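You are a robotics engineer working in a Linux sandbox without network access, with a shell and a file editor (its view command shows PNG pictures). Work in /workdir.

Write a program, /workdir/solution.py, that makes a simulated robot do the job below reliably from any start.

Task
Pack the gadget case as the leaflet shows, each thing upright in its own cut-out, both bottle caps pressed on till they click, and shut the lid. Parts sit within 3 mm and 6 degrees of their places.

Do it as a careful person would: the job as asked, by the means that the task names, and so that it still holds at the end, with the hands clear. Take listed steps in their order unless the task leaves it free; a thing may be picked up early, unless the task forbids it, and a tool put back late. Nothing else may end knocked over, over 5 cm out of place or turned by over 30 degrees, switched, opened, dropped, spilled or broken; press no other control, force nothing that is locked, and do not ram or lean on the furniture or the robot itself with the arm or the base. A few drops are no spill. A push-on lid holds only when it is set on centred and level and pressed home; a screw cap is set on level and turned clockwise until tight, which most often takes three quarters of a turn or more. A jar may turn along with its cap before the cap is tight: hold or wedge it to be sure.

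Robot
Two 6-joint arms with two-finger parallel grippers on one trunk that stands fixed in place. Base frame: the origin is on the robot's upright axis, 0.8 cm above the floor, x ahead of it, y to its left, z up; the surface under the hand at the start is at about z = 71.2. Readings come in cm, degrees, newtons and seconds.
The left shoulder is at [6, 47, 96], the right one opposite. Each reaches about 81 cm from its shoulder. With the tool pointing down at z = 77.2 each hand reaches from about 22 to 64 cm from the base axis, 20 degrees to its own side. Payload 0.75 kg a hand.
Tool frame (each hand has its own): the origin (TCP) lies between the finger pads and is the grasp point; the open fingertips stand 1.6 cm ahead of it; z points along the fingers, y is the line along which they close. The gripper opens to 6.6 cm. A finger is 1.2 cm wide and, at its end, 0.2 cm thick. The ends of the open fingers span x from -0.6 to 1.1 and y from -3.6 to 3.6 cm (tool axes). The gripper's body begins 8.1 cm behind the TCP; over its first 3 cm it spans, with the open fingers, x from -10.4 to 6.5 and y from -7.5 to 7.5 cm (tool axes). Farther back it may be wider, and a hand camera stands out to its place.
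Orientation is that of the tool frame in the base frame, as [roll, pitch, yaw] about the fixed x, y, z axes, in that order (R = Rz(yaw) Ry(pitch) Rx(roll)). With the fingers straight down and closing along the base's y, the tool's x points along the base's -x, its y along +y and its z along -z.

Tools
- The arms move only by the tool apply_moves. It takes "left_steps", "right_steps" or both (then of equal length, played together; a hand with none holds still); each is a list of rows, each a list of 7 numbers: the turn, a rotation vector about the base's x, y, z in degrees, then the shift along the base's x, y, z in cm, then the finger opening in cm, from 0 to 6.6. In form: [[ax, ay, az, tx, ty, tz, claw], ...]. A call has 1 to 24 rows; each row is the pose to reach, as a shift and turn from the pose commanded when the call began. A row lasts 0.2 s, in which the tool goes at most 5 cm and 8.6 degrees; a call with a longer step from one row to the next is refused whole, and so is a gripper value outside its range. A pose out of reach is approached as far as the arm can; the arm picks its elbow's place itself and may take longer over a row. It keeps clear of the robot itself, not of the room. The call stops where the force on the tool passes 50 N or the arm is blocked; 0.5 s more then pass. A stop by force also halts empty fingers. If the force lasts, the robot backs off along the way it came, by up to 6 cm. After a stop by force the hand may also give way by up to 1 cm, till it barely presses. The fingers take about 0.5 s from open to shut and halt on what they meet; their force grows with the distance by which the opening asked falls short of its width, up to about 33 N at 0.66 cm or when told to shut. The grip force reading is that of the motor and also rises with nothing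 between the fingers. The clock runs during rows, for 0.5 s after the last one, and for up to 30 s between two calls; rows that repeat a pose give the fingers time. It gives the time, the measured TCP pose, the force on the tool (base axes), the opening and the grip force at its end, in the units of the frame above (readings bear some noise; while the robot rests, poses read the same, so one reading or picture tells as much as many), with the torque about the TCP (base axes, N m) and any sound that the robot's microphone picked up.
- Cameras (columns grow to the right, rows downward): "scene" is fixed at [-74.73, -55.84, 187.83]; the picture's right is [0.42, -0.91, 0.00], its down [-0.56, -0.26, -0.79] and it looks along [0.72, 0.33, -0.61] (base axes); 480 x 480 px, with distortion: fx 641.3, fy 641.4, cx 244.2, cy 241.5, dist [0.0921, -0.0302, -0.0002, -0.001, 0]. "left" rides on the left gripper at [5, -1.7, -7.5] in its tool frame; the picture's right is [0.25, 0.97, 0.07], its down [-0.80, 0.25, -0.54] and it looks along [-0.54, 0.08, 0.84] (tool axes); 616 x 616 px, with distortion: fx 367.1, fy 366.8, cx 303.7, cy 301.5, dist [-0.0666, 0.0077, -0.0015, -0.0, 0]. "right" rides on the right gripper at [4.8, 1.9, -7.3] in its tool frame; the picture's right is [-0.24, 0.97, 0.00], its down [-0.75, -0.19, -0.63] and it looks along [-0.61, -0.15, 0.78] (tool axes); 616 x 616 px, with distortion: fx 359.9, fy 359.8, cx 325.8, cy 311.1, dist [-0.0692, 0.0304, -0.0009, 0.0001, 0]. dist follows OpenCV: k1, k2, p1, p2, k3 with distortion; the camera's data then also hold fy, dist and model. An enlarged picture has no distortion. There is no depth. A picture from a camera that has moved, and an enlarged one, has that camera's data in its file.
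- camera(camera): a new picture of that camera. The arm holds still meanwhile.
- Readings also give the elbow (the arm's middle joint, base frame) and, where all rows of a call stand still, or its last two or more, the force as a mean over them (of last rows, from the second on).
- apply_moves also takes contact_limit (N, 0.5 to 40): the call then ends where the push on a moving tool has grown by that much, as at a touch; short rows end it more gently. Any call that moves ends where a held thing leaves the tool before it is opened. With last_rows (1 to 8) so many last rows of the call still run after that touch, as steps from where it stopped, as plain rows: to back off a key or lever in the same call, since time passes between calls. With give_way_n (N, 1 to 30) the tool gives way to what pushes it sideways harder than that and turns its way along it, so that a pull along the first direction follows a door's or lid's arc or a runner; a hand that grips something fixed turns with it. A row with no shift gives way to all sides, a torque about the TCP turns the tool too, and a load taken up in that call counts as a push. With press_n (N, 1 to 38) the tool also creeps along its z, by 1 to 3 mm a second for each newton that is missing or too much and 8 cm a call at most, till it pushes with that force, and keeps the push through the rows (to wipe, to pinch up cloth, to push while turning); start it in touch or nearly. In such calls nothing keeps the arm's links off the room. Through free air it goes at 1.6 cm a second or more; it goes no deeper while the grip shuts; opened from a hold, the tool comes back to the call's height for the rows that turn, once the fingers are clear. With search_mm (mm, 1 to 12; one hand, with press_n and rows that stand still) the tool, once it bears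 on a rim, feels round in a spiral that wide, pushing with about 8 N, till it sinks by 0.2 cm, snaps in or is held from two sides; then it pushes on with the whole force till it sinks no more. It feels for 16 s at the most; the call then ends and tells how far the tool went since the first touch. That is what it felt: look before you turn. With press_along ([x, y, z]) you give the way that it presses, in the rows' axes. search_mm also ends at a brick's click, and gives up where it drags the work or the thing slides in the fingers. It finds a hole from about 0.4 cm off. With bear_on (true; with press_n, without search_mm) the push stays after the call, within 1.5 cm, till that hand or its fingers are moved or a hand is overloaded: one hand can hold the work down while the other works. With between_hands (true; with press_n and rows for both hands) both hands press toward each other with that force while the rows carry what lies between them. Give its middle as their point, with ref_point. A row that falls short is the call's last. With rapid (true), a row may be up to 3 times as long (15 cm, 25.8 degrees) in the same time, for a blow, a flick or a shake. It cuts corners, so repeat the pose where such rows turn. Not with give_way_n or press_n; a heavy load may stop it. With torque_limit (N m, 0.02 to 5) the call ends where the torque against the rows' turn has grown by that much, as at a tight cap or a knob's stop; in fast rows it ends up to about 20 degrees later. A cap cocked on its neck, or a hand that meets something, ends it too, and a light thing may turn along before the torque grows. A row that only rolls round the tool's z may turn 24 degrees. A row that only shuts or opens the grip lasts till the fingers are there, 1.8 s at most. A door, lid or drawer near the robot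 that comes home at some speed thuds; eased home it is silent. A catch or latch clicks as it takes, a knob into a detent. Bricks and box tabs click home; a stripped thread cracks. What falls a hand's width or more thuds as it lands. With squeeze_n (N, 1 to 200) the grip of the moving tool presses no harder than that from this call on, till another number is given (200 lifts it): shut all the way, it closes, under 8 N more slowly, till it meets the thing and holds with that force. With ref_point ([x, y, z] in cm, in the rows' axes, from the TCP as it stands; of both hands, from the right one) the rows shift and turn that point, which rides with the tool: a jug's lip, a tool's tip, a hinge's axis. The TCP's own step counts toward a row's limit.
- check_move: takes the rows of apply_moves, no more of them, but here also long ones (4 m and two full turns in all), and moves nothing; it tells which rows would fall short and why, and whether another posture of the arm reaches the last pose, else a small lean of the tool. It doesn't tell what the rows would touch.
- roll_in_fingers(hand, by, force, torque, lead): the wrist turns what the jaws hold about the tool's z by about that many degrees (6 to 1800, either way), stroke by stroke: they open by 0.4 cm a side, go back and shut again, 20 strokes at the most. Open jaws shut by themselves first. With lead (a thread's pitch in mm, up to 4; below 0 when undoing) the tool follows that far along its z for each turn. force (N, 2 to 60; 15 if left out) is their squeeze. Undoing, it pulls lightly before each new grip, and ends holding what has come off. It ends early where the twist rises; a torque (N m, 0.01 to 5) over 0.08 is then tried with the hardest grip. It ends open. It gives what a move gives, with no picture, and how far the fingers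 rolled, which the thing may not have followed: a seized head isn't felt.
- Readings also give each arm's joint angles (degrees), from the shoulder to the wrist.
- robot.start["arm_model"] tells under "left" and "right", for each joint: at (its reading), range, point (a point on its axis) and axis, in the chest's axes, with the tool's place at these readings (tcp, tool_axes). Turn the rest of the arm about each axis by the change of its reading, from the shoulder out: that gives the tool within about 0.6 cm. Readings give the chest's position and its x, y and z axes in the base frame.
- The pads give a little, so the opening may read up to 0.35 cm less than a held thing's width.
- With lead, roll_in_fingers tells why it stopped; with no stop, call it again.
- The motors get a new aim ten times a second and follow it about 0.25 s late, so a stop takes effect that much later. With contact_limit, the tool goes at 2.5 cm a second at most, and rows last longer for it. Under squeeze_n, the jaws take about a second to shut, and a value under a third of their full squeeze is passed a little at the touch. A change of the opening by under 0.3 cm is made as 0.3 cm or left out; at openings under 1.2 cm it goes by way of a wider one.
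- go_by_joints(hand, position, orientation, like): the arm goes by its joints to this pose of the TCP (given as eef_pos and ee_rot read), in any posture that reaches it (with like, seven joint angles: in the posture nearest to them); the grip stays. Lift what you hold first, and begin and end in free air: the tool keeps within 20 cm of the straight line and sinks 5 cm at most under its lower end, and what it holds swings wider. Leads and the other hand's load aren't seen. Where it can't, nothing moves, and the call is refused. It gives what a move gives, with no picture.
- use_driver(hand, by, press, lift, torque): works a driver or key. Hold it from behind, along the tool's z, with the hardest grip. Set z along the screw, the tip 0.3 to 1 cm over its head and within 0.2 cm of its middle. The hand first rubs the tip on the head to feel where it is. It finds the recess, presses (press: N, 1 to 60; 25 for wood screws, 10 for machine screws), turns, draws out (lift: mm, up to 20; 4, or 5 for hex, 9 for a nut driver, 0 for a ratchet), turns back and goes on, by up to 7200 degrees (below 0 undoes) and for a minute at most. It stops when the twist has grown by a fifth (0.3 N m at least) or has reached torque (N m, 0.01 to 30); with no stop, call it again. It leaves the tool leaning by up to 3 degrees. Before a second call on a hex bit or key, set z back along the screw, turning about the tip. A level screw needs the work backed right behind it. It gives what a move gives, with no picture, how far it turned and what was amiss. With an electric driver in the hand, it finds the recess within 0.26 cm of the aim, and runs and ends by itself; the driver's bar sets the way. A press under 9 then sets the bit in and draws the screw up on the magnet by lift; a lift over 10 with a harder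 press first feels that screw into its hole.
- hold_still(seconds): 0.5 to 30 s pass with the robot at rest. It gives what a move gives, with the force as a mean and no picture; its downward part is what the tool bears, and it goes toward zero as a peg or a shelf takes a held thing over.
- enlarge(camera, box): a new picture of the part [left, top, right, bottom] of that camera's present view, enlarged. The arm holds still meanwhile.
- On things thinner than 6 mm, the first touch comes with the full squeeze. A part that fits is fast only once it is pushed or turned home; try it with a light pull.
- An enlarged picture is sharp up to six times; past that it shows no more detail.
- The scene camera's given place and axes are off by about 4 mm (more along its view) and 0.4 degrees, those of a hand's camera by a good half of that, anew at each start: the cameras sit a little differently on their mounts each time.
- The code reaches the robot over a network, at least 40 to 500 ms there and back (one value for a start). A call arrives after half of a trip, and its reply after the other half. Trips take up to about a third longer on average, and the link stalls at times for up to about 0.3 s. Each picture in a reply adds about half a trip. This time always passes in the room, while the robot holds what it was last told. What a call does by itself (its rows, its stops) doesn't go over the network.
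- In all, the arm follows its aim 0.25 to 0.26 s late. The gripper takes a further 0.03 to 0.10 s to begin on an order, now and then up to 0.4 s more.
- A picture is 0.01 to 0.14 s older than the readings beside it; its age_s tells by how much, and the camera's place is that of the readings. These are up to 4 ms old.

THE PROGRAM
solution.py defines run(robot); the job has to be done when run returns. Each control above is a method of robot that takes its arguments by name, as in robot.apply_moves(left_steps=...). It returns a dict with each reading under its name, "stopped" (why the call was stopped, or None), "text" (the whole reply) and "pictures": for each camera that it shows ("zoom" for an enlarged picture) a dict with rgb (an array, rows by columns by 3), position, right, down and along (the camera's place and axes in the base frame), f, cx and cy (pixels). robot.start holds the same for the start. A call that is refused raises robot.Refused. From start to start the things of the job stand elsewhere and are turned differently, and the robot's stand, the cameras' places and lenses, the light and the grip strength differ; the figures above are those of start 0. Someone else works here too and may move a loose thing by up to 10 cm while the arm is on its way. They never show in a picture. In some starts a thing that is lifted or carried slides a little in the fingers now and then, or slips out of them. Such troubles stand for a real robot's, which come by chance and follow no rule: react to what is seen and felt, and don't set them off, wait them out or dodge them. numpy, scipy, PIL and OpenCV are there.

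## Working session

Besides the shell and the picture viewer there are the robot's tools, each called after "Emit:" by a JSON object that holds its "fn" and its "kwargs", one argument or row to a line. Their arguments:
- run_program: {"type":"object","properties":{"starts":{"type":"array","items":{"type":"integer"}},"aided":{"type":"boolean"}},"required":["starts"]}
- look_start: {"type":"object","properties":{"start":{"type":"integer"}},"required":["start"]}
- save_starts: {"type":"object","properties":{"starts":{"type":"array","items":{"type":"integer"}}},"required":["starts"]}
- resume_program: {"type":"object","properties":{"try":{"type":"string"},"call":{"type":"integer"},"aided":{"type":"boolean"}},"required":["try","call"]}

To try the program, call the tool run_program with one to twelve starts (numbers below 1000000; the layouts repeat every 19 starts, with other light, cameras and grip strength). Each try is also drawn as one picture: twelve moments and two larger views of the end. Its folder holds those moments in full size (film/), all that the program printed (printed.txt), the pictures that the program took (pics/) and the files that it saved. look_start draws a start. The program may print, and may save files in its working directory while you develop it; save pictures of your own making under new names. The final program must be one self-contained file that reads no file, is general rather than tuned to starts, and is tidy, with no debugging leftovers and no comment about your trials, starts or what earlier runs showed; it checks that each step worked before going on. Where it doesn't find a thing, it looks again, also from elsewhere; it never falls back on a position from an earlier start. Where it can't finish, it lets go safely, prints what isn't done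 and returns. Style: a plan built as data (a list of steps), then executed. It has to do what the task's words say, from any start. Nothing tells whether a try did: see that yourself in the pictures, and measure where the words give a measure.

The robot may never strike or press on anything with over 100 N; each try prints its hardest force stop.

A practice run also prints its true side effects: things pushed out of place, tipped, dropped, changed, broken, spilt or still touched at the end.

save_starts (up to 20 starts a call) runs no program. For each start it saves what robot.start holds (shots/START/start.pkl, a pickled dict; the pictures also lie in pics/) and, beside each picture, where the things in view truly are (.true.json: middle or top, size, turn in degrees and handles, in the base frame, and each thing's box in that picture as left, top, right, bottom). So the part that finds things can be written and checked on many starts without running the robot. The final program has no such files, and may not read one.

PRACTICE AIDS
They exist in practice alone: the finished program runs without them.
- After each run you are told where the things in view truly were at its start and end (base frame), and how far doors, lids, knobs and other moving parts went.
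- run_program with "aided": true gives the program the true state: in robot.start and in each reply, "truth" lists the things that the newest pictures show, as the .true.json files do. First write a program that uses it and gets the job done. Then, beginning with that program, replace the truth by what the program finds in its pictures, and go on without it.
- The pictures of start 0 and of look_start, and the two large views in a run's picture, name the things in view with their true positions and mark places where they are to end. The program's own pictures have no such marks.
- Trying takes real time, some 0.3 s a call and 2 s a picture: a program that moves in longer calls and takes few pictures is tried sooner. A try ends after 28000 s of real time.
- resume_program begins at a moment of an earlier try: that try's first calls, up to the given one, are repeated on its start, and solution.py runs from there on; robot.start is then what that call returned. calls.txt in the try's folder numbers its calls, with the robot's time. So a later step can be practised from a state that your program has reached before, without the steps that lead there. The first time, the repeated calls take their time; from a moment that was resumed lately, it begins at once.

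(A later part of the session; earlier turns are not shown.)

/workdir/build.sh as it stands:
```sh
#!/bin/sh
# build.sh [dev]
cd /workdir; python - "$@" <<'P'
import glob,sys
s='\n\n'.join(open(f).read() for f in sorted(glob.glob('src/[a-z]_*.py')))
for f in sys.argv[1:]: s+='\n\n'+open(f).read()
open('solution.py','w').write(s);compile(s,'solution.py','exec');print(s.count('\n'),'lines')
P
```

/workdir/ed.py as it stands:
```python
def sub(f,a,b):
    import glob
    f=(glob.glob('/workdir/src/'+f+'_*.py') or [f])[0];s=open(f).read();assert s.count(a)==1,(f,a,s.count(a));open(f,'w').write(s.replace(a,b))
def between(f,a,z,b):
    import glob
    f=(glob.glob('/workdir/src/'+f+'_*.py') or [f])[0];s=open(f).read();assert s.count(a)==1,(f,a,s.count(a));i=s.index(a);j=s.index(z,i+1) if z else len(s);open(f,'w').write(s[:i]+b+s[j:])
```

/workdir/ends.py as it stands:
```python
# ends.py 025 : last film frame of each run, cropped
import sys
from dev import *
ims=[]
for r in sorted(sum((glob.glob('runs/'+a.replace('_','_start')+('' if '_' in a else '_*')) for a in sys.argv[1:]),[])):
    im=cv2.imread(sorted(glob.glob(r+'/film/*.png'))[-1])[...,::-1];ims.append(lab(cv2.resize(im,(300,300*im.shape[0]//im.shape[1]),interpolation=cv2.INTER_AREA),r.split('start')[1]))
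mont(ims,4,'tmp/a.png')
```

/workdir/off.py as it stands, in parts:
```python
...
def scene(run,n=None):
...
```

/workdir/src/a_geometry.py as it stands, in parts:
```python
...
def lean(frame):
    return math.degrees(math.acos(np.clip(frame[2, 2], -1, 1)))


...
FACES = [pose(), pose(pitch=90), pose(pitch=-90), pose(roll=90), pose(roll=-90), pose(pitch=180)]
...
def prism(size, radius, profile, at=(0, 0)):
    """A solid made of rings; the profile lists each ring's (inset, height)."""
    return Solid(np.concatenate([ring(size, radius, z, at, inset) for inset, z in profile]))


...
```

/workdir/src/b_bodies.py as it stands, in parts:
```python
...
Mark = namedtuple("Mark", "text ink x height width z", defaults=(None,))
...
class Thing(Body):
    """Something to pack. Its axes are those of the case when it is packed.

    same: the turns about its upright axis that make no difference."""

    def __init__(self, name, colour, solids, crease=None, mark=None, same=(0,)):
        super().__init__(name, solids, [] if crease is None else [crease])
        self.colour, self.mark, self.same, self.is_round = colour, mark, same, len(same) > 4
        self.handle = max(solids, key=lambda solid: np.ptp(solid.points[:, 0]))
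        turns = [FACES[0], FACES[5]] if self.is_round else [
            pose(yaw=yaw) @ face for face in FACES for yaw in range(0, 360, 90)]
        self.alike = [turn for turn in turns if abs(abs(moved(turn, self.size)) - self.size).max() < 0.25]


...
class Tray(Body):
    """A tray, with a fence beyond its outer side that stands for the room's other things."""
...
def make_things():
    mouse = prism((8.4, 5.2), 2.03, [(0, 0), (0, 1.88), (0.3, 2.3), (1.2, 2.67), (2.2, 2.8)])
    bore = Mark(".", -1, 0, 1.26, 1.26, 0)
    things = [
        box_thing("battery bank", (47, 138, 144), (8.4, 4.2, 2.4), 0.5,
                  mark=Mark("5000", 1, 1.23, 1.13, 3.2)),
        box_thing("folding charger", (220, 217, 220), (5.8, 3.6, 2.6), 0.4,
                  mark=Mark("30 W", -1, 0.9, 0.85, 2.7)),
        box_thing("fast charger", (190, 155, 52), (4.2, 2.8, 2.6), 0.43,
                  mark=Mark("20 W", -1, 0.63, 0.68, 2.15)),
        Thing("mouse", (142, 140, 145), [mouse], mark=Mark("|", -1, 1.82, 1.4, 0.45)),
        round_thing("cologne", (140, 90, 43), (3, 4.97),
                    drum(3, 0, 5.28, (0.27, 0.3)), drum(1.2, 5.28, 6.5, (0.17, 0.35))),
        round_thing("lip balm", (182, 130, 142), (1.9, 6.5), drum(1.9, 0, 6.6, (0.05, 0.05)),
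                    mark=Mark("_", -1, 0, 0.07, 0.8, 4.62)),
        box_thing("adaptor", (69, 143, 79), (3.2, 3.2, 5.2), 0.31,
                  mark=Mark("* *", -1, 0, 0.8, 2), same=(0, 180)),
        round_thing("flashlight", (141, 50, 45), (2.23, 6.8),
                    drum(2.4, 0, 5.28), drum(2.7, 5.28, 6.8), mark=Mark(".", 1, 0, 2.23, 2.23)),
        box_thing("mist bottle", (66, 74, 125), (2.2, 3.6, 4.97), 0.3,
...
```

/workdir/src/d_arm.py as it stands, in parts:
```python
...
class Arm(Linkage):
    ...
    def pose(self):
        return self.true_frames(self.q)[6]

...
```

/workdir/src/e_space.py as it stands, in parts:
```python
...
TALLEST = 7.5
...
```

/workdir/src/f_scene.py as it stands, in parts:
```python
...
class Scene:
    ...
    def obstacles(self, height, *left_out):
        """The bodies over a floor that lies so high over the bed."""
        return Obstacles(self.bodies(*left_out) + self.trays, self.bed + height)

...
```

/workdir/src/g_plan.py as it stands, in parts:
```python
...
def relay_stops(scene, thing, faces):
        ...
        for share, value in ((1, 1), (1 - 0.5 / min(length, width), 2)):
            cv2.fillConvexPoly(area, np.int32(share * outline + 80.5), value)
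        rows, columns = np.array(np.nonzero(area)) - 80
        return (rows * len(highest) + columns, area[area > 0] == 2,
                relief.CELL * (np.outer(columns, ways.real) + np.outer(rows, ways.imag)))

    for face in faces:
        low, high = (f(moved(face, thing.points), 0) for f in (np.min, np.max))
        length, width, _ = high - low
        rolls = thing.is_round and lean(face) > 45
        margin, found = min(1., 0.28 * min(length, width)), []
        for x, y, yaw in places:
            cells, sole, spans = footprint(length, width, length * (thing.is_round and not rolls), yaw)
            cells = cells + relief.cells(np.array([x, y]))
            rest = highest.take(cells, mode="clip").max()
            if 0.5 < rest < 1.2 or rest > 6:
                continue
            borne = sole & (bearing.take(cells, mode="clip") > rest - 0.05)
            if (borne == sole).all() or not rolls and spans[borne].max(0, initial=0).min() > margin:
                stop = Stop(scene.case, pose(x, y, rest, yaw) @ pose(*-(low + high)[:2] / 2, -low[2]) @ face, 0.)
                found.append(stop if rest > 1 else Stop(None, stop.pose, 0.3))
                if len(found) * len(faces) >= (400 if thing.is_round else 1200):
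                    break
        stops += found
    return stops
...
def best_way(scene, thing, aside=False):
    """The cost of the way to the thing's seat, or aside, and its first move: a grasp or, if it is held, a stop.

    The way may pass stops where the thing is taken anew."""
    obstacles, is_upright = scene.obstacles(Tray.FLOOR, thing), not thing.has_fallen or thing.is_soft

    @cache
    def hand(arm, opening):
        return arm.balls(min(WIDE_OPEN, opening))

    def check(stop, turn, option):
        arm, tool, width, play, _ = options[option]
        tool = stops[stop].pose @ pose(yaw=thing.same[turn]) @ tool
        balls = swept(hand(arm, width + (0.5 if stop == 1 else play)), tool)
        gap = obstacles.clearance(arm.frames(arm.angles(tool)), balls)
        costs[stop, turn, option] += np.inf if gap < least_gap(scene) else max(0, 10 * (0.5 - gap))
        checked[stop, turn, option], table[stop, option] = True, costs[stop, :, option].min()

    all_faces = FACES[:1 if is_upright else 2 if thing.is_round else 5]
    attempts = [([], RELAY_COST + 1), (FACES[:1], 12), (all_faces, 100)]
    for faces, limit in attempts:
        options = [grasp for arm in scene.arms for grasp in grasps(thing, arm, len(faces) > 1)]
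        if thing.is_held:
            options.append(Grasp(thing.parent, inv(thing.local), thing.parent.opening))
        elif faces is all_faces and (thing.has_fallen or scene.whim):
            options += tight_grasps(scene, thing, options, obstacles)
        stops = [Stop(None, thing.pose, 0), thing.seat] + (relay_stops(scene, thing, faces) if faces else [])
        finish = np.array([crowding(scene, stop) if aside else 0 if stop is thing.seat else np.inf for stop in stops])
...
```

```bash
cd /workdir && python - <<'E'
from ed import *
sub('b','''    same: the turns about its upright axis that make no difference."""''','''    same: the turns about its upright axis that make no difference.
    faces: the turns in which it can be set down."""''')
sub('b','''        self.handle = max(solids, key=lambda solid: np.ptp(solid.points[:, 0]))
''','''        self.handle = max(solids, key=lambda solid: np.ptp(solid.points[:, 0]))
        self.faces = FACES[:2 if self.is_round else 5]
''')
sub('b','''    mouse = prism((8.4, 5.2), 2.03, [(0, 0), (0, 1.88), (0.3, 2.3), (1.2, 2.67), (2.2, 2.8)])
''','''    dome = prism((8.4, 5.2), 2.03, [(0, 0), (0, 1.88), (0.3, 2.3), (1.2, 2.67), (2.2, 2.8)])
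    mouse = Thing("mouse", (142, 140, 145), [dome], mark=Mark("|", -1, 1.82, 1.4, 0.45))
    # On end it tends to roll onto its back; set down leaning, it tips onto its foot.
    mouse.faces = FACES[:3] + [pose(pitch=60), pose(pitch=-60)]
''')
sub('b','''        Thing("mouse", (142, 140, 145), [mouse], mark=Mark("|", -1, 1.82, 1.4, 0.45)),
''','''        mouse,
''')
sub('g','''    all_faces = FACES[:1 if is_upright else 2 if thing.is_round else 5]
''','''    all_faces = thing.faces if thing.has_fallen and not thing.is_soft else FACES[:1]
''')
sub('g','''    obstacles, is_upright = scene.obstacles(Tray.FLOOR, thing), not thing.has_fallen or thing.is_soft
''','''    obstacles = scene.obstacles(Tray.FLOOR, thing)
''')
sub('g','''        length, width, _ = high - low
        rolls = thing.is_round and lean(face) > 45
''','''        length, width, height = high - low
        rolls = thing.is_round and lean(face) > 45
''')
sub('g','''            if 0.5 < rest < 1.2 or rest > 6:
''','''            if 0.5 < rest < 1.2 or rest > (6 if height < TALLEST else 1):
''')
E
./build.sh rec.py && cat t13.py | head -30 && (time timeout 560 python t13.py "range(19)" 2>&1 | tail -22 | cut -c1-160)
```

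```text
2330 lines
from dev import *
import re,sys,time,os
ORDER=['battery bank','mouse','folding charger','fast charger','mist bottle','adaptor','cologne','flashlight','lip balm','blue cap','gold cap','insert','earbud case','mint tin','card reader','cable reel']
def mk(run):
    D=cached(run);start=pickle.load(open(f'shots/{run.split("start")[1]}/start.pkl','rb'));S=Scene(type('R',(),dict(start=start)));Body.scale=D['scale'];S.calibration.values[1]=D['bed'];S.case.put(D['case']);S.lid.turn_to(S.case,105)
    f=f'cache/found_{run}.pkl'
    if not os.path.exists(f):
        vs=list(D['SV']);S.view_from=lambda *a:vs.pop(0);S.calibrate=lambda a:0
        for v in vs: v.arm=type('A',(),dict(camera=lambda q,c=v.camera:c))
        S.survey();pickle.dump(({n:t.pose for n,t in S.things.items()},S.trays),open(f,'wb'))
    P,S.trays=pickle.load(open(f,'rb'))
    for n in P: S.things[n].put(P[n])
    return S
def mk2(k):
    T={}
    for f in glob.glob(f'shots/{k}/pics/*.true.json'):
        J=json.load(open(f));J=J['things'] if isinstance(J,dict) else J
        T.update({TN.get(t['name'],t['name']):t for t in J})
    S=Scene(type('R',(),dict(start=pickle.load(open(f'shots/{k}/start.pkl','rb')))));C=tpose(T['case']);Body.scale=T['case']['size'][0]/26.8;S.calibration.values[1]=C[2,3];S.case.put(C);S.lid.turn_to(S.case,105)
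    for n,t in S.things.items(): t.put(tpose(T[n]) if n in T else pose(0,-60)@C)
    for sd in(1,-1): S.trays.append(np.concatenate([moved(t.sized(t.pose),t.points) for n,t in S.things.items() if n in T and (t.pose-C)[1,3]*sd>0]))
    S.hulls=S.trays;S.trays=[]
    for h,sd in zip(S.hulls,(1,-1)):
        yaw=heading(S.case.pose) if sd>0 else (heading(S.insert.pose)+90)%180-90;p=moved(pose(yaw=-yaw),h);lo,hi=p.min(0)-.8,p.max(0)+.8
        S.trays.append(Tray(pose(yaw=yaw)@pose(*(lo+hi)[:2]/2,S.bed),*(hi-lo)[:2],sd))
    S.absent=[n for n in S.things if n not in T];return S

def shuffle(S,rnd):
    """another layout: things at random places in the trays' hulls"""
    T=[t for t in S.things.values() if t is not S.insert];back=inv(S.case.pose)
0 [51.  6.] 48s 26 fla:L25t mis:L5t ear:L20t mis:L5c mis:R45
1 [43.  2.] 16s 20 
2 [46.  5.] 28s 23 mis:R40
3 [ 41. -10.] 18s 23 
4 [47.  4.] 25s 23 
5 [46.  1.] 15s 20 
6 [50.  3.] 29s 24 blu:R40
7 [46.  7.] 13s 21 
8 [52. -7.] 31s 23 mis:R40
9 [46.  6.] 22s 22 
10 [46. -8.] 15s 21 
11 [49. 10.] 15s 22 
12 [49. -2.] 20s 22 
13 [47.  0.] 19s 20 ada:L40
14 [43.  1.] 13s 19 
15 [48.  1.] 18s 22 
16 [45.  5.] 20s 22 
17 [46.  4.] 24s 22 
18 [46. 12.] 17s 22 
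real	6m47.679s
user	7m0.243s
sys	0m0.789s
```

Emit:
{"fn": "run_program", "kwargs": {
  "starts": [65,66,67,68,69,70,71,72],
  "aided": true
}}

```text
start 65: the program ran to its end; ended at 1533 s after 533 calls; force stops 0; side effects: none; picture: runs/033_start65/film.png
truly, at the start (base frame, cm): gadget case middle [51.8, -7.1, 75.0], turned -89.0 degrees; foam insert middle [61.0, -37.7, 74.9], turned 104.0 degrees; mini battery bank middle [45.1, -31.2, 74.2], turned 6.0 degrees; folding charger middle [40.1, 15.9, 74.3], turned 99.0 degrees; fast charger middle [45.8, 31.5, 74.3], turned -42.0 degrees; travel mouse middle [57.0, 34.8, 74.4], turned -123.0 degrees; cologne bottle middle [58.0, 22.0, 76.1], turned 130.0 degrees; lip balm middle [52.3, -42.7, 76.2], turned -42.0 degrees; travel adaptor middle [49.4, -38.1, 75.5], turned -88.0 degrees; mini flashlight middle [39.4, 31.0, 76.3], turned 6.0 degrees; body mist bottle middle [50.7, 23.8, 76.0], turned 9.0 degrees; earbud case middle [59.2, 14.2, 74.2], turned -68.0 degrees; card reader middle [42.8, -41.2, 74.0], turned -117.0 degrees; cable reel middle [40.4, 21.5, 74.1], turned 38.0 degrees; mint tin middle [50.2, 13.0, 74.0], turned 118.0 degrees; cologne cap middle [45.9, -45.6, 73.9], turned -80.0 degrees
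truly, at the end (base frame, cm): gadget case middle [51.6, -7.4, 75.0], turned -88.0 degrees; cable reel middle [47.8, -11.9, 77.7], turned 7.0 degrees; near headboard cupboard flap middle [47.1, 54.8, 98.1], turned to -0.0 degrees (shut 0.0, open 90.0); lens cloth middle [34.9, 66.2, 114.8], its own corners [[25.7, 71.8, 115.0], [29.3, 57.5, 114.8], [43.6, 60.8, 115.1], [40.0, 75.0, 114.8]], 100% lying open; phone stand arm middle [50.7, 63.2, 116.5], turned to -0.0 degrees (shut 0.0, open 70.0); folding phone stand middle [50.7, 64.4, 115.4], turned -86.0 degrees; round pocket mirror middle [26.3, 80.9, 115.2], turned -86.0 degrees; pocket zip middle [50.8, -66.3, 82.8], slid to 0.0 (shut 0.0, open 31.0); cream goods tray middle [53.0, -39.6, 73.2], turned -76.0 degrees; beige goods tray middle [48.9, 23.9, 73.2], turned -86.0 degrees; padded pouch middle [40.8, 81.8, 116.1], turned -86.0 degrees
truly, parts that move: near headboard cupboard flap turns from 0 (shut) to 90 (open) degrees: -0 at the start, -0 to -0 on the way, -0 at the end; phone stand arm turns from 0 (shut) to 70 (open) degrees: -0 at the start, -0 to -0 on the way, -0 at the end; pocket zip slides from 0 (shut) to 310 (open) mm: 0 at the start, 0 to 0 on the way, 0 at the end

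calls 534 pics 147 real 1602 cpu 153 mem 415

start 66: the program ran to its end; ended at 1288 s after 550 calls; force stops 0; side effects: none; picture: runs/033_start66/film.png
truly, at the start (base frame, cm): gadget case middle [46.5, 5.9, 75.2], turned -77.0 degrees; foam insert middle [63.7, -20.3, 75.1], turned 111.0 degrees; mini battery bank middle [43.7, -16.7, 74.3], turned -75.0 degrees; folding charger middle [34.6, 28.7, 74.4], turned 109.0 degrees; fast charger middle [40.1, 46.1, 74.4], turned 48.0 degrees; travel mouse middle [51.0, 46.5, 74.5], turned -94.0 degrees; cologne bottle middle [52.0, 38.7, 76.3], turned -27.0 degrees; lip balm middle [58.0, -26.0, 76.4], turned 142.0 degrees; travel adaptor middle [34.3, 45.0, 75.7], turned -51.0 degrees; mini flashlight middle [53.7, -25.1, 76.5], turned -98.0 degrees; body mist bottle middle [42.6, 38.6, 76.2], turned -169.0 degrees; earbud case middle [54.0, 27.9, 74.3], turned 1.0 degrees; card reader middle [45.5, -25.0, 74.1], turned 70.0 degrees; cable reel middle [33.9, 34.9, 74.2], turned 149.0 degrees; mint tin middle [45.2, 26.3, 74.1], turned 107.0 degrees; cologne cap middle [50.1, -34.2, 73.9], turned -72.0 degrees
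truly, at the end (base frame, cm): gadget case middle [46.5, 5.9, 75.2], turned -77.0 degrees; near headboard cupboard flap middle [41.2, 69.3, 98.1], turned to -0.0 degrees (shut 0.0, open 90.0); pocket zip middle [51.0, -51.4, 82.8], slid to 0.0 (shut 0.0, open 31.0); beige goods tray middle [43.7, 36.6, 73.2], turned -83.0 degrees; lens cloth middle [28.4, 80.1, 114.7], its own corners [[19.0, 85.2, 115.0], [23.3, 71.1, 114.7], [37.4, 75.1, 115.0], [33.1, 89.2, 114.7]], 100% lying open; phone stand arm middle [44.4, 77.9, 116.4], turned to -0.0 degrees (shut 0.0, open 70.0); folding phone stand middle [44.3, 79.1, 115.4], turned -83.0 degrees; mobile phone middle [62.5, -53.4, 81.4], turned -79.0 degrees; carry handle middle [49.8, -65.3, 74.4], turned to -0.0 degrees (shut 0.0, open 85.0)
truly, parts that move: near headboard cupboard flap turns from 0 (shut) to 90 (open) degrees: -0 at the start, -0 to -0 on the way, -0 at the end; pocket zip slides from 0 (shut) to 310 (open) mm: 0 at the start, 0 to 0 on the way, 0 at the end; phone stand arm turns from 0 (shut) to 70 (open) degrees: -0 at the start, -0 to -0 on the way, -0 at the end; carry handle turns from 0 (shut) to 85 (open) degrees: -0 at the start, -0 to -0 on the way, -0 at the end
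180 the adaptor is not where it was
calls 551 pics 151 real 1477 cpu 153 mem 444

start 67: the program ran to its end; ended at 1451 s after 592 calls; force stops 0; side effects: none; picture: runs/033_start67/film.png
truly, at the start (base frame, cm): gadget case middle [46.1, -8.2, 74.7], turned -94.0 degrees; foam insert middle [59.0, -38.3, 74.7], turned -85.0 degrees; mini battery bank middle [41.9, -32.0, 73.9], turned -33.0 degrees; folding charger middle [43.2, 12.2, 74.0], turned -70.0 degrees; fast charger middle [46.4, 30.5, 74.0], turned 17.0 degrees; travel mouse middle [55.7, 33.1, 74.1], turned 92.0 degrees; cologne bottle middle [55.6, 27.6, 75.9], turned -111.0 degrees; lip balm middle [49.7, -45.1, 75.9], turned -37.0 degrees; travel adaptor middle [50.1, -38.0, 75.3], turned 127.0 degrees; mini flashlight middle [37.2, 28.8, 76.0], turned -179.0 degrees; body mist bottle middle [48.6, 23.8, 75.7], turned 113.0 degrees; earbud case middle [59.1, 16.0, 73.9], turned -166.0 degrees; card reader middle [43.3, -38.3, 73.8], turned -76.0 degrees; cable reel middle [40.6, 20.8, 73.9], turned -141.0 degrees; mint tin middle [51.8, 14.4, 73.8], turned -140.0 degrees; cologne cap middle [44.2, -42.4, 73.6], turned 47.0 degrees
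truly, at the end (base frame, cm): gadget case middle [46.2, -8.0, 74.7], turned -93.0 degrees; foam insert middle [42.2, -7.8, 77.8], turned -93.0 degrees; travel adaptor middle [50.9, -8.0, 75.4], turned 87.0 degrees; mini flashlight middle [50.7, -12.7, 76.1], turned -120.0 degrees; body mist bottle middle [50.5, -17.4, 75.9], turned 87.0 degrees; card reader middle [42.4, -4.2, 77.3], turned -93.0 degrees; cable reel middle [42.0, -12.1, 77.4], turned -98.0 degrees; mint tin middle [41.7, -17.3, 77.3], turned -93.0 degrees; mist cap middle [50.5, -17.4, 78.5], turned -138.0 degrees; near headboard cupboard flap middle [47.4, 55.2, 97.8], turned to -0.0 degrees (shut 0.0, open 90.0); folding phone stand middle [51.1, 64.8, 115.2], turned -87.0 degrees; pocket zip middle [49.0, -65.9, 82.5], slid to 0.0 (shut 0.0, open 31.0); cream goods tray middle [51.6, -38.8, 73.0], turned -80.0 degrees; beige goods tray middle [49.1, 24.1, 73.0], turned -75.0 degrees
truly, parts that move: near headboard cupboard flap turns from 0 (shut) to 90 (open) degrees: -0 at the start, -0 to -0 on the way, -0 at the end; pocket zip slides from 0 (shut) to 310 (open) mm: 0 at the start, 0 to 0 on the way, 0 at the end
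236 the case had to be found again | 409 the insert is not where it was
calls 593 pics 159 real 1605 cpu 162 mem 453

start 68: the program ran to its end; ended at 1622 s after 563 calls; force stops 0; side effects: none; picture: runs/033_start68/film.png
truly, at the start (base frame, cm): gadget case middle [48.6, 9.9, 75.1], turned -79.0 degrees; foam insert middle [62.0, -18.2, 75.1], turned 100.0 degrees; mini battery bank middle [43.0, -13.3, 74.3], turned 100.0 degrees; folding charger middle [34.8, 29.0, 74.4], turned -43.0 degrees; fast charger middle [38.0, 45.9, 74.4], turned -163.0 degrees; travel mouse middle [51.0, 49.1, 74.5], turned 141.0 degrees; cologne bottle middle [50.7, 40.7, 76.2], turned 131.0 degrees; lip balm middle [55.0, -25.4, 76.3], turned -136.0 degrees; travel adaptor middle [50.8, -21.8, 75.6], turned -128.0 degrees; mini flashlight middle [31.2, 44.2, 76.4], turned -168.0 degrees; body mist bottle middle [42.3, 39.2, 76.1], turned -27.0 degrees; earbud case middle [52.7, 32.0, 74.3], turned 100.0 degrees; card reader middle [44.3, -21.7, 74.1], turned 156.0 degrees; cable reel middle [31.1, 39.2, 74.2], turned -160.0 degrees; mint tin middle [44.4, 31.0, 74.1], turned -173.0 degrees; cologne cap middle [43.0, -28.1, 74.0], turned -176.0 degrees
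truly, at the end (base frame, cm): gadget case middle [48.2, 10.1, 75.1], turned -78.0 degrees; cologne bottle middle [51.1, 20.3, 76.4], turned 99.0 degrees; lip balm middle [52.0, 15.8, 76.4], turned -70.0 degrees; cologne cap middle [51.1, 20.3, 79.1], turned -37.0 degrees; near headboard cupboard flap middle [36.4, 70.1, 98.2], turned to -0.0 degrees (shut 0.0, open 90.0); beige goods tray middle [42.5, 38.5, 73.3], turned -79.0 degrees; pocket zip middle [56.0, -49.5, 82.9], slid to 0.0 (shut 0.0, open 31.0); lens cloth middle [22.8, 79.8, 114.8], its own corners [[13.0, 84.1, 115.1], [18.4, 70.4, 114.8], [32.2, 75.5, 115.1], [26.8, 89.2, 114.8]], 100% lying open; phone stand arm middle [38.9, 78.9, 116.5], turned to -0.0 degrees (shut 0.0, open 70.0); folding phone stand middle [38.7, 80.1, 115.5], turned -79.0 degrees
truly, parts that move: near headboard cupboard flap turns from 0 (shut) to 90 (open) degrees: -0 at the start, -0 to -0 on the way, -0 at the end; pocket zip slides from 0 (shut) to 310 (open) mm: 0 at the start, 0 to 0 on the way, 0 at the end; phone stand arm turns from 0 (shut) to 70 (open) degrees: -0 at the start, -0 to -0 on the way, -0 at the end
203 the flashlight has slid in the fingers
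calls 564 pics 149 real 1696 cpu 147 mem 410

start 69: the program ran to its end; ended at 1331 s after 545 calls; force stops 0; side effects: none; picture: runs/033_start69/film.png
truly, at the start (base frame, cm): gadget case middle [48.8, -1.5, 75.0], turned -90.0 degrees; foam insert middle [54.6, -31.7, 74.9], turned 78.0 degrees; mini battery bank middle [39.0, -21.6, 74.2], turned 30.0 degrees; folding charger middle [38.5, 21.6, 74.3], turned 177.0 degrees; fast charger middle [48.3, 39.7, 74.3], turned 14.0 degrees; travel mouse middle [58.8, 38.9, 74.4], turned -12.0 degrees; cologne bottle middle [58.5, 27.7, 76.1], turned -4.0 degrees; lip balm middle [43.1, -38.2, 76.2], turned -154.0 degrees; travel adaptor middle [45.3, -27.4, 75.5], turned -77.0 degrees; mini flashlight middle [36.7, 39.5, 76.3], turned 52.0 degrees; body mist bottle middle [49.7, 31.8, 76.0], turned 60.0 degrees; earbud case middle [54.8, 19.7, 74.2], turned 82.0 degrees; card reader middle [34.0, -31.3, 74.0], turned -30.0 degrees; cable reel middle [37.2, 31.5, 74.1], turned 119.0 degrees; mint tin middle [46.4, 21.2, 74.0], turned -157.0 degrees; cologne cap middle [36.9, -34.8, 73.8], turned -166.0 degrees
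truly, at the end (base frame, cm): gadget case middle [48.0, -1.9, 75.0], turned -90.0 degrees; foam insert middle [43.9, -1.9, 78.2], turned -91.0 degrees; mini battery bank middle [44.0, 6.7, 74.3], turned -90.0 degrees; travel mouse middle [43.9, -9.8, 74.5], turned -91.0 degrees; cologne bottle middle [53.1, 7.8, 76.3], turned 16.0 degrees; lip balm middle [53.0, 3.0, 76.4], turned -11.0 degrees; travel adaptor middle [53.0, -1.7, 75.7], turned -90.0 degrees; mini flashlight middle [52.9, -6.4, 76.5], turned -15.0 degrees; body mist bottle middle [53.0, -11.3, 76.2], turned 89.0 degrees; earbud case middle [43.9, 7.0, 77.8], turned -90.0 degrees; card reader middle [43.9, 1.9, 77.6], turned -91.0 degrees; cable reel middle [43.8, -6.5, 77.7], turned 0.0 degrees; mint tin middle [43.8, -11.8, 77.6], turned -90.0 degrees; cologne cap middle [53.1, 7.8, 79.2], turned 131.0 degrees; mist cap middle [53.0, -11.3, 78.9], turned 23.0 degrees; pocket zip middle [40.3, -59.8, 82.7], slid to 0.0 (shut 0.0, open 31.0)
truly, parts that move: pocket zip slides from 0 (shut) to 310 (open) mm: 0 at the start, 0 to 0 on the way, 0 at the end
175 the case had to be found again
calls 546 pics 150 real 1503 cpu 146 mem 429

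start 70: the program ran to its end; ended at 1471 s after 514 calls; force stops 0; side effects: none; picture: runs/033_start70/film.png
truly, at the start (base frame, cm): gadget case middle [47.1, 0.0, 73.8], turned -94.0 degrees; foam insert middle [50.3, -32.3, 73.7], turned 83.0 degrees; mini battery bank middle [34.7, -21.1, 72.9], turned 89.0 degrees; folding charger middle [39.2, 21.6, 73.0], turned 84.0 degrees; fast charger middle [46.0, 38.4, 73.0], turned 105.0 degrees; travel mouse middle [57.8, 36.8, 73.1], turned -141.0 degrees; cologne bottle middle [55.3, 31.4, 75.0], turned -50.0 degrees; lip balm middle [39.9, -33.2, 75.0], turned 169.0 degrees; travel adaptor middle [40.0, 39.9, 74.3], turned -108.0 degrees; mini flashlight middle [41.6, -27.5, 75.1], turned -50.0 degrees; body mist bottle middle [46.9, 32.4, 74.8], turned 11.0 degrees; earbud case middle [57.0, 19.2, 72.9], turned 39.0 degrees; card reader middle [33.0, -29.2, 72.7], turned 49.0 degrees; cable reel middle [38.7, 28.6, 72.9], turned 178.0 degrees; mint tin middle [46.2, 23.5, 72.7], turned 104.0 degrees; cologne cap middle [32.4, -38.2, 72.6], turned -1.0 degrees
truly, at the end (base frame, cm): gadget case middle [47.3, 0.1, 73.8], turned -93.0 degrees; pocket zip middle [35.1, -57.9, 81.4], slid to 0.0 (shut 0.0, open 31.0); mobile phone middle [45.9, -62.1, 80.0], turned -90.0 degrees; cream goods tray middle [42.1, -31.3, 71.9], turned -97.0 degrees; beige goods tray middle [47.8, 29.9, 71.9], turned -93.0 degrees; carry handle middle [31.1, -71.3, 73.0], turned to -0.0 degrees (shut 0.0, open 85.0)
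truly, parts that move: pocket zip slides from 0 (shut) to 310 (open) mm: 0 at the start, 0 to 0 on the way, 0 at the end; carry handle turns from 0 (shut) to 85 (open) degrees: -0 at the start, -0 to -0 on the way, -0 at the end
226 the case had to be found again | 228 the cologne lies another way than it seemed
calls 515 pics 136 real 1604 cpu 144 mem 417

start 71: the program ran to its end; ended at 1324 s after 535 calls; force stops 0; side effects: none; picture: runs/033_start71/film.png
truly, at the start (base frame, cm): gadget case middle [42.8, 0.6, 75.1], turned -78.0 degrees; foam insert middle [52.7, -28.9, 75.1], turned 93.0 degrees; mini battery bank middle [38.3, -20.5, 74.3], turned -45.0 degrees; folding charger middle [34.9, 23.0, 74.4], turned -67.0 degrees; fast charger middle [44.3, 38.5, 74.4], turned 81.0 degrees; travel mouse middle [53.4, 40.6, 74.5], turned -134.0 degrees; cologne bottle middle [56.5, 29.0, 76.3], turned 28.0 degrees; lip balm middle [39.9, -35.3, 76.3], turned -110.0 degrees; travel adaptor middle [40.6, -29.7, 75.6], turned -85.0 degrees; mini flashlight middle [33.4, 41.7, 76.4], turned 132.0 degrees; body mist bottle middle [43.9, 33.3, 76.1], turned 121.0 degrees; earbud case middle [55.6, 21.3, 74.3], turned -91.0 degrees; card reader middle [32.0, -28.2, 74.1], turned 132.0 degrees; cable reel middle [35.5, 30.2, 74.2], turned -52.0 degrees; mint tin middle [45.3, 22.2, 74.1], turned -96.0 degrees; cologne cap middle [32.2, -36.9, 74.0], turned -179.0 degrees
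truly, at the end (base frame, cm): gadget case middle [42.7, 0.1, 75.1], turned -77.0 degrees; pocket zip middle [34.1, -58.1, 82.9], slid to 0.0 (shut 0.0, open 31.0); near headboard cupboard flap middle [48.1, 62.3, 98.1], turned to -0.0 degrees (shut 0.0, open 90.0); mobile phone middle [45.0, -62.2, 81.5], turned -90.0 degrees; cream goods tray middle [44.5, -30.5, 73.3], turned -90.0 degrees; beige goods tray middle [45.2, 31.6, 73.3], turned -92.0 degrees; phone stand arm middle [52.9, 70.0, 116.6], turned to -0.0 degrees (shut 0.0, open 70.0); folding phone stand middle [53.0, 71.3, 115.5], turned -95.0 degrees; carry handle middle [30.2, -71.5, 74.5], turned to -0.0 degrees (shut 0.0, open 85.0)
truly, parts that move: pocket zip slides from 0 (shut) to 310 (open) mm: 0 at the start, 0 to 0 on the way, 0 at the end; near headboard cupboard flap turns from 0 (shut) to 90 (open) degrees: -0 at the start, -0 to -0 on the way, -0 at the end; phone stand arm turns from 0 (shut) to 70 (open) degrees: -0 at the start, -0 to -0 on the way, -0 at the end; carry handle turns from 0 (shut) to 85 (open) degrees: -0 at the start, -0 to -0 on the way, -0 at the end
214 the adaptor is not where it was | 410 the mint tin is not where it was | 422 the mint tin is not where it was
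calls 536 pics 144 real 1534 cpu 145 mem 437

start 72: the program ran to its end; ended at 1414 s after 543 calls; force stops 0; side effects: none; picture: runs/033_start72/film.png
truly, at the start (base frame, cm): gadget case middle [47.8, 0.9, 74.2], turned -95.0 degrees; foam insert middle [49.5, -32.3, 74.1], turned 85.0 degrees; mini battery bank middle [35.0, -20.1, 73.3], turned 88.0 degrees; folding charger middle [36.7, 20.7, 73.4], turned -77.0 degrees; fast charger middle [46.6, 37.5, 73.4], turned 97.0 degrees; travel mouse middle [59.0, 38.1, 73.5], turned 6.0 degrees; cologne bottle middle [37.7, -29.7, 75.3], turned 138.0 degrees; lip balm middle [38.5, -36.4, 75.4], turned 111.0 degrees; travel adaptor middle [36.1, 42.1, 74.7], turned 37.0 degrees; mini flashlight middle [58.8, 28.6, 75.5], turned 115.0 degrees; body mist bottle middle [48.3, 29.1, 75.2], turned 1.0 degrees; earbud case middle [55.2, 19.3, 73.3], turned 13.0 degrees; card reader middle [32.0, -25.9, 73.1], turned 127.0 degrees; cable reel middle [38.3, 29.9, 73.2], turned 24.0 degrees; mint tin middle [44.1, 21.5, 73.1], turned 4.0 degrees; cologne cap middle [28.7, -41.1, 73.0], turned 168.0 degrees
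truly, at the end (base frame, cm): gadget case middle [47.8, 0.9, 74.2], turned -95.0 degrees; pocket zip middle [35.5, -57.7, 81.9], slid to 0.0 (shut 0.0, open 31.0); mobile phone middle [46.3, -61.9, 80.5], turned -91.0 degrees; lens cloth middle [40.2, 75.7, 113.8], its own corners [[32.0, 82.6, 114.1], [33.4, 67.9, 113.8], [48.0, 68.9, 114.1], [46.7, 83.6, 113.8]], 100% lying open; cream goods tray middle [41.7, -30.7, 72.3], turned -95.0 degrees; beige goods tray middle [47.8, 30.5, 72.3], turned -95.0 degrees; carry handle middle [31.5, -71.1, 73.5], turned to -0.0 degrees (shut 0.0, open 85.0)
truly, parts that move: pocket zip slides from 0 (shut) to 310 (open) mm: 0 at the start, 0 to 0 on the way, 0 at the end; carry handle turns from 0 (shut) to 85 (open) degrees: -0 at the start, -0 to -0 on the way, -0 at the end
135 the mouse is not where it was | 144 the mouse is not where it was
calls 544 pics 147 real 1548 cpu 150 mem 437
```

```bash
cd /workdir; python verify.py 033; rm -f tmp/*.png; python ends.py 033; cat verify.py
```

```text
033_start65 t 1533 ['gold cap [-0.2 -0.   0.3] yaw 0.0 tilt 0 @533', 'blue cap unseen'] 337:snap 357:snap 522:click
033_start66 t 1288 ['blue cap unseen'] 337:snap 384:snap 539:click
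033_start67 t 1451 ['blue cap unseen'] 366:snap 399:snap 581:click
033_start68 t 1622 ['blue cap [0.1 0.1 0.3] yaw 0.0 tilt 0 @473'] 317:snap 380:snap 553:click
033_start69 t 1331 all seated 313:snap 354:snap 536:click
033_start70 t 1471 ['gold cap [0.1 0.1 0.3] yaw 0.0 tilt 0 @514', 'blue cap unseen'] 322:snap 370:snap 504:click
033_start71 t 1324 ['blue cap unseen'] 321:snap 361:snap 524:click
033_start72 t 1414 ['gold cap [-0.1  0.   0.3] yaw 0.0 tilt 0 @543', 'blue cap unseen'] 351:snap 402:snap 532:click
# verify.py 025 : last true offset of each thing from its seat (aided runs)
import sys
from dev import *
for r in sorted(sum((glob.glob('runs/'+a.replace('_','_start')+('' if '_' in a else '_*')) for a in sys.argv[1:]),[])):
    L,_=pickle.load(open(r+'/log.pkl','rb'));th=make_things();case=make_case(th);ins=th['insert']=make_insert(th);ins.belongs(case,(-4.2,0,3.72),1);th['gold cap'].belongs(th['cologne'],(0,0,5.28),1);th['blue cap'].belongs(th['mist bottle'],(0,0,4.97),1)
    def seat(t): return np.zeros(3) if t is case else seat(t.seat.holder)+t.seat.local[:3,3]
    last={};C=None;sounds=[]
    for n,(_,_,R) in enumerate(L):
        if not isinstance(R,dict): continue
        if R.get('heard'): sounds.append('%d:%s'%(n,R['heard']))
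        T={TN.get(t['name'],t['name']):t for t in R.get('truth') or []};C=T.get('case',C)
        for k,t in T.items():
            if k in th and C and 'case' in T:
                s=C['size'][0]/26.8;d=moved(inv(tpose(C)),np.r_[t['centre'][:2],t['foot_top_z'][0]])-s*seat(th[k])
                last[k]=(d,min(abs((t['yaw']-C['yaw']-y+180)%360-180) for y in th[k].same)*(not th[k].is_round),t['tilt'],n)
    bad=[f'{k} {d.round(1)} yaw {y} tilt {tl} @{n}' for k,(d,y,tl,n) in last.items() if norm(d[:2])>.3 or abs(d[2])>.25 or y>4 or tl>3]+[k+' unseen' for k in th if k not in last]
    print(r[5:],'t %.0f'%max(R.get('t',0) for _,_,R in L if isinstance(R,dict)),bad or 'all seated',' '.join(sounds))
```

View /workdir/tmp/a.png

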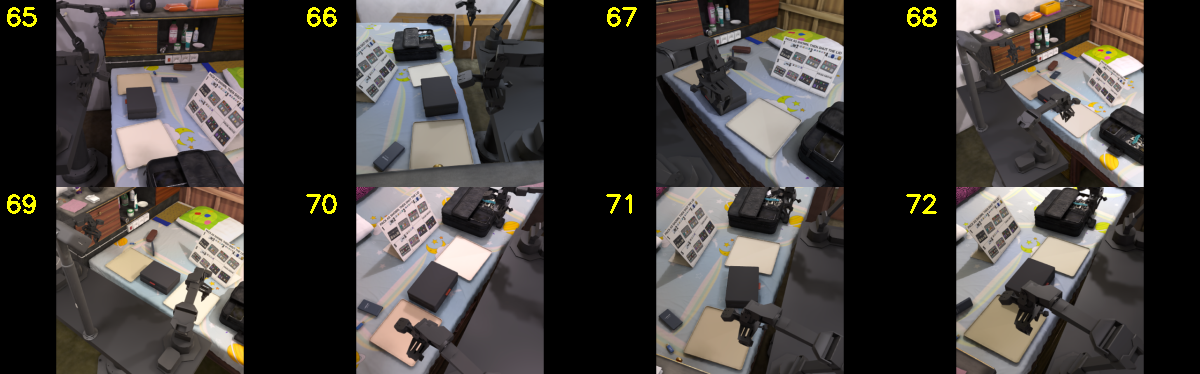

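```bash
cd /workdir && cat ends.py; ls runs/033_start67/pics | tail -8; ls runs/033_start67/film; cat > lastpics.py <<'E'
# lastpics.py 033_67 ... : the last hand-camera picture with the lid open, and the last one of all
import sys,glob,cv2,numpy as np
rows=[]
for r in sorted(sum((glob.glob('runs/'+a.replace('_','_start')+('' if '_' in a else '_*')) for a in sys.argv[1:]),[])):
    P=sorted(glob.glob(r+'/pics/*.png'),key=lambda p:int(p.split('/')[-1].split('_')[0]))
    rows.append(np.hstack([cv2.putText(cv2.resize(cv2.imread(p),(300,300),interpolation=cv2.INTER_AREA),r.split('start')[1]+':'+p.split('/')[-1][:3],(3,18),0,.6,(0,255,255),2) for p in P[-2:]]))
cv2.imwrite('tmp/a.png',np.hstack(rows))
E
python lastpics.py 033_67 033_69
```

```text
# ends.py 025 : last film frame of each run, cropped
import sys
from dev import *
ims=[]
for r in sorted(sum((glob.glob('runs/'+a.replace('_','_start')+('' if '_' in a else '_*')) for a in sys.argv[1:]),[])):
    im=cv2.imread(sorted(glob.glob(r+'/film/*.png'))[-1])[...,::-1];ims.append(lab(cv2.resize(im,(300,300*im.shape[0]//im.shape[1]),interpolation=cv2.INTER_AREA),r.split('start')[1]))
mont(ims,4,'tmp/a.png')
627_right.json
627_right.png
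630_right.json
630_right.png
645_right.json
645_right.png
647_right.json
647_right.png
00_0s.png
01_44s.png
02_91s.png
03_134s.png
04_229s.png
05_327s.png
06_508s.png
07_711s.png
08_932s.png
09_1092s.png
10_1278s.png
11_1451s.png
```

View /workdir/tmp/a.png

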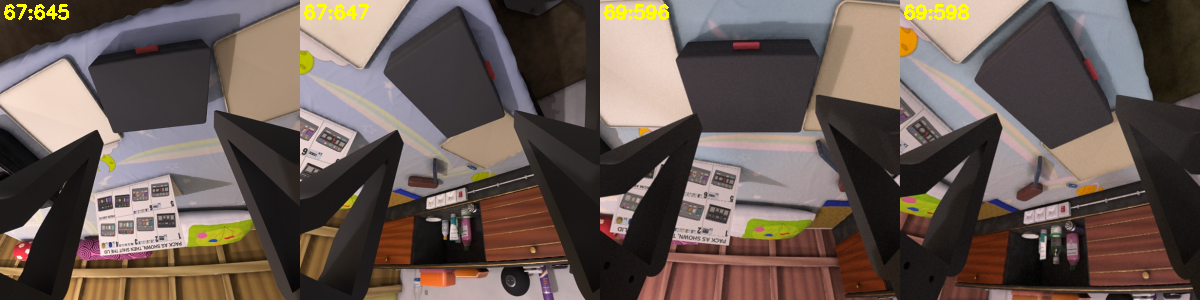

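```bash
cd /workdir && grep -l "REFUSED\|Traceback" runs/0{2[1-9],3*}_*/notes.txt | while read f; do echo $f; grep -h -m2 "REFUSED\|Error" $f | cut -c1-220; done; cat src/a_geometry.py; sed -n 1,19p src/b_bodies.py; sed -n 40,128p src/b_bodies.py
```

```text
runs/023_start27/notes.txt
[396] REFUSED apply_moves row 1 steps farther than a row can; nothing moved
[397] REFUSED apply_moves row 1 steps farther than a row can; nothing moved
"""Packs the gadget case as its leaflet shows and shuts the lid.

Things are found by fitting the outlines of their shapes to the hand cameras' pictures.
Sightings of the case also calibrate the arms. Units are cm, degrees and newtons; a twist
is a small motion (shift, rotation vector in radians).
"""
import math
from collections import namedtuple
from contextlib import suppress
from functools import cache
from itertools import product

import cv2
import numpy as np
from numpy.linalg import inv, norm
from scipy.spatial.transform import Rotation


class Trouble(Exception):
    """A step has not worked."""


# ---------------------------------------------------------------- geometry

def pose(x=0., y=0., z=0., yaw=0., pitch=0., roll=0.):
    """The rigid transform with this shift and the turn Rz(yaw) Ry(pitch) Rx(roll)."""
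    (ca, sa), (cb, sb), (cc, sc) = ((math.cos(a), math.sin(a))
                                    for a in map(math.radians, (yaw, pitch, roll)))
    return np.array([[ca * cb, ca * sb * sc - sa * cc, ca * sb * cc + sa * sc, x],
                     [sa * cb, sa * sb * sc + ca * cc, sa * sb * cc - ca * sc, y],
                     [-sb, cb * sc, cb * cc, z],
                     [0, 0, 0, 1]])


def moved(frame, points):
    return points @ frame[:3, :3].T + frame[:3, 3]


def raised(frame, height):
    return pose(z=height) @ frame


def backed(tool, way):
    """A tool's pose drawn back as near straight up as the plane between its fingers allows."""
    up = np.array([0, 0, 1]) - tool[2, 1] * tool[:3, 1]
    return pose(*way * up / up[2]) @ tool


def twist(motion):
    """The transform of a twist, or the transforms of a stack of them."""
    motion = np.array(motion, float)
    frame = np.tile(np.eye(4), motion.shape[:-1] + (1, 1))
    frame[..., :3, :3] = Rotation.from_rotvec(motion[..., 3:]).as_matrix()
    frame[..., :3, 3] = motion[..., :3]
    return frame


def untwist(frame):
    return np.r_[frame[:3, 3], Rotation.from_matrix(frame[:3, :3]).as_rotvec()]


def adjoint(frame):
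    """Takes twists that are given in a frame to that frame's parent."""
    turn, shift = frame[:3, :3], frame[:3, 3]
    return np.block([[turn, np.cross(shift, turn.T).T], [np.zeros((3, 3)), turn]])


def spread(frame, shift, turn, axes=None):
    """Covariance of a pose that is off by so many cm and degrees (by default in room axes)."""
    axes = pose(*frame[:3, 3]) if axes is None else axes
    sigma = np.r_[np.ones(3) * shift, np.radians(np.ones(3) * turn)]
    root = adjoint(inv(frame) @ axes) * sigma
    return root @ root.T


def heading(frame):
    return math.degrees(math.atan2(-frame[0, 1], frame[1, 1]))


def lean(frame):
    return math.degrees(math.acos(np.clip(frame[2, 2], -1, 1)))


def ring(size, radius, z, at=(0, 0), inset=0.):
    """A level rectangle with round corners, counter-clockwise."""
    half = np.maximum(np.array(size[:2]) / 2 - inset, 0.01)
    radius = np.clip(radius - inset, 0.01, half.min())
    arc = np.linspace(0, math.pi / 2, 7 if radius > 0.45 else 3)
    angle = np.concatenate([arc + k * math.pi / 2 for k in range(4)])
    corner = np.repeat([(1, 1), (-1, 1), (-1, -1), (1, -1)], len(arc), 0) * (half - radius)
    flat = corner + radius * np.c_[np.cos(angle), np.sin(angle)] + at
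    return np.c_[flat, np.full(len(flat), z)]


def along(loop, spacing):
    """Evenly spaced points on a closed line, and the line's direction at each."""
    step = np.roll(loop, -1, 0) - loop
    length = norm(step, axis=1) + 1e-9
    end = np.cumsum(length)
    count = max(8, int(end[-1] / spacing))
    way = (np.arange(count) + 0.5) * end[-1] / count
    k = np.searchsorted(end, way)
    direction = step[k] / length[k, None]
    return loop[k] + direction * (way - end[k] + length[k])[:, None], direction


FACET_AXES = np.array([pose(yaw=yaw, pitch=pitch)[:3, :3] for yaw, pitch in
                       [(0, 0), (0, 180), *product(np.arange(0, 360, 22.5), (45, 90, 135))]])
FACETS = FACET_AXES[:, :, 2].T.copy()
# The turns that lay a box on each of its faces, the upright one first.
FACES = [pose(), pose(pitch=90), pose(pitch=-90), pose(roll=90), pose(roll=-90), pose(pitch=180)]


class Solid:
    """A convex piece of a body. Going into it counts in full, or less if it is only supposed."""

    certainty = 1.

    def __init__(self, points):
        self.points = np.array(points, float)
        self.support = (self.points @ FACETS).max(0)

    def silhouette(self, eye):
        rays = (self.points - eye) @ FACET_AXES[np.argmax(eye @ FACETS - self.support)]
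        flat = rays[:, :2] / np.maximum(-rays[:, 2:], 1e-3)
        return self.points[cv2.convexHull(flat.astype(np.float32), returnPoints=False)[:, 0]]

    def hides(self, eye, points, margin):
        """Which of the points are behind or inside the solid, grown by the margin."""
        rate = (eye - points) @ FACETS + 1e-9
        cut = (self.support + margin - points @ FACETS) / rate
        return np.where(rate < 0, cut, 0).max(1) < np.where(rate > 0, cut, 1).min(1)


def prism(size, radius, profile, at=(0, 0)):
    """A solid made of rings; the profile lists each ring's (inset, height)."""
    return Solid(np.concatenate([ring(size, radius, z, at, inset) for inset, z in profile]))


def block(size, low, high, at=(0, 0), radius=0.):
    return prism(size, radius, [(0, low), (0, high)], at)


def pebble(size, low, high, radius, at=(0, 0)):
    """A box with all its edges rounded."""
    arc = [(radius * (1 - math.cos(a)), radius * (1 - math.sin(a)))
           for a in np.linspace(0, math.pi / 2, 5)]
    return prism(size, radius, [(i, z) for i, d in arc for z in (low + d, high - d)], at)


def drum(width, low, high, bevel=(0, 0)):
    """A cylinder whose top edge is bevelled by (inset, height)."""
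    return prism((width, width), width / 2, [(0, low), (0, high - bevel[1]), (bevel[0], high)])
# ---------------------------------------------------------------- the things' shapes

# side: +1 where the outside of the line is the lighter, -1 where it is the darker, else 0.
# owners: solids that cannot hide the line. through: openings that the sight must pass.
Line = namedtuple("Line", "loop side weight owners through", defaults=(0, 1., (), ()))
Edges = namedtuple("Edges", "points directions side weight")
# What tells which way round a thing is: light (+1) or dark (-1) ink on its top,
# else on its side at z, or on its foot where z is 0.
Mark = namedtuple("Mark", "text ink x height width z", defaults=(None,))


class Stop(namedtuple("Stop", "holder local depth")):
    """A place to set something down, in a holder's unscaled frame or the room's, and its depth."""

    @property
    def pose(self):
        if self.holder is None:
            return self.local
        return self.holder.pose @ pose(*self.local[:3, 3] * (Body.scale - 1)) @ self.local
    @property
    def pose(self):
        if self.is_packed:
            return self.seat.pose
        return self.local if self.parent is None else self.parent.pose @ self.local

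    def put(self, frame, parent=None):
        """Notes where the body is (None: unknown) and what it rides on."""
        if self.local is not None:
            self.last_place = self.pose
        self.parent = parent
        self.local = frame if parent is None else inv(parent.pose) @ frame

    @property
    def is_packed(self):
        return self.seat is not None and self.local is self.seat.local

    @property
    def is_stuck(self):
        """Whether it stands part of the way down into its seat."""
        x, y, z = (inv(self.seat.pose) @ self.pose)[:3, 3]
        return not (self.is_held or self.was_dropped) and math.hypot(x, y) < 0.3 and 0 < z < self.seat.depth - 0.4

    @property
    def is_held(self):
        return isinstance(self.parent, Arm)

    def belongs(self, holder, place, depth):
        self.seat = Stop(holder, pose(*place), depth)
        holder.contents.append(self)

    def note_seat(self):
        """Counts the body as packed if it has sunk into its seat all round, the right way round."""
        if self.seat.holder.local is not None and not self.was_dropped:
            off = inv(self.seat.pose) @ self.pose
            foot = moved(off, ring(self.size, 0, 0))[:, 2]
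            askew = min(abs((heading(off) - yaw + 180) % 360 - 180) for yaw in self.same)
            if (norm(off[:2, 3]) < 0.45 and max(askew, lean(off)) < 10
                    and max(abs(foot) if self.is_soft else foot) < 0.45):
                self.parent, self.local = self.seat.holder, self.seat.local

    def family(self):
        """The body and all that is packed in it."""
        return [self] + [kin for thing in self.contents if thing.is_packed for kin in thing.family()]

    @property
    def middle(self):
        return self.at(self.size * (0, 0, 0.5))

    def sized(self, frame):
        return frame * (self.scale, self.scale, self.scale, 1)

    def at(self, points):
        """Where points of the unscaled shape are in the room."""
        return moved(self.sized(self.pose), points)

    def ways_round(self, frame):
        """The poses that give about the same outline as this one."""
        middle = pose(z=self.size[2] * self.scale / 2)
        return np.array([frame @ middle @ inv(self.alike[self.choice]) @ turn @ inv(middle)
                         for turn in self.alike if self.has_fallen or turn[2, 2] > 0.5])

    def lines(self, eye):
        return ([Line(solid.silhouette(eye), owners=[solid]) for solid in self.solids]
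                + [Line(loop, weight=0.3) for loop in self.creases])

    def edges(self, frame, eye, others=()):
        """Points on the lines that show from the eye when the body stands at the frame."""
        own_eye = moved(inv(self.sized(frame)), eye)
        lines = self.lines(own_eye)
        samples = [along(line.loop, self.spacing) for line in lines]
        points, directions = (np.concatenate(column) for column in zip(*samples))
        source = np.repeat(range(len(lines)), [len(p) for p, _ in samples])
        shown = np.ones(len(points), bool)
        for k, line in enumerate(lines):
            for opening in line.through:
                shown[source == k] &= opening.hides(own_eye, 2 * samples[k][0] - own_eye, 0.005)
        for solid in self.solids:
            owned = np.array([solid in line.owners for line in lines])[source]
            shown &= owned | ~solid.hides(own_eye, points, -0.04)
        for other in others:
            back = inv(other.sized(other.pose))
            for solid in other.solids:
                there = moved(back @ self.sized(frame), points[shown])
                shown[shown] = ~solid.hides(moved(back, eye), there, 0.03)
        side, weight = np.array([(line.side, line.weight) for line in lines])[source[shown]].T
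        return Edges(points[shown] * self.scale, directions[shown], side, weight)
```

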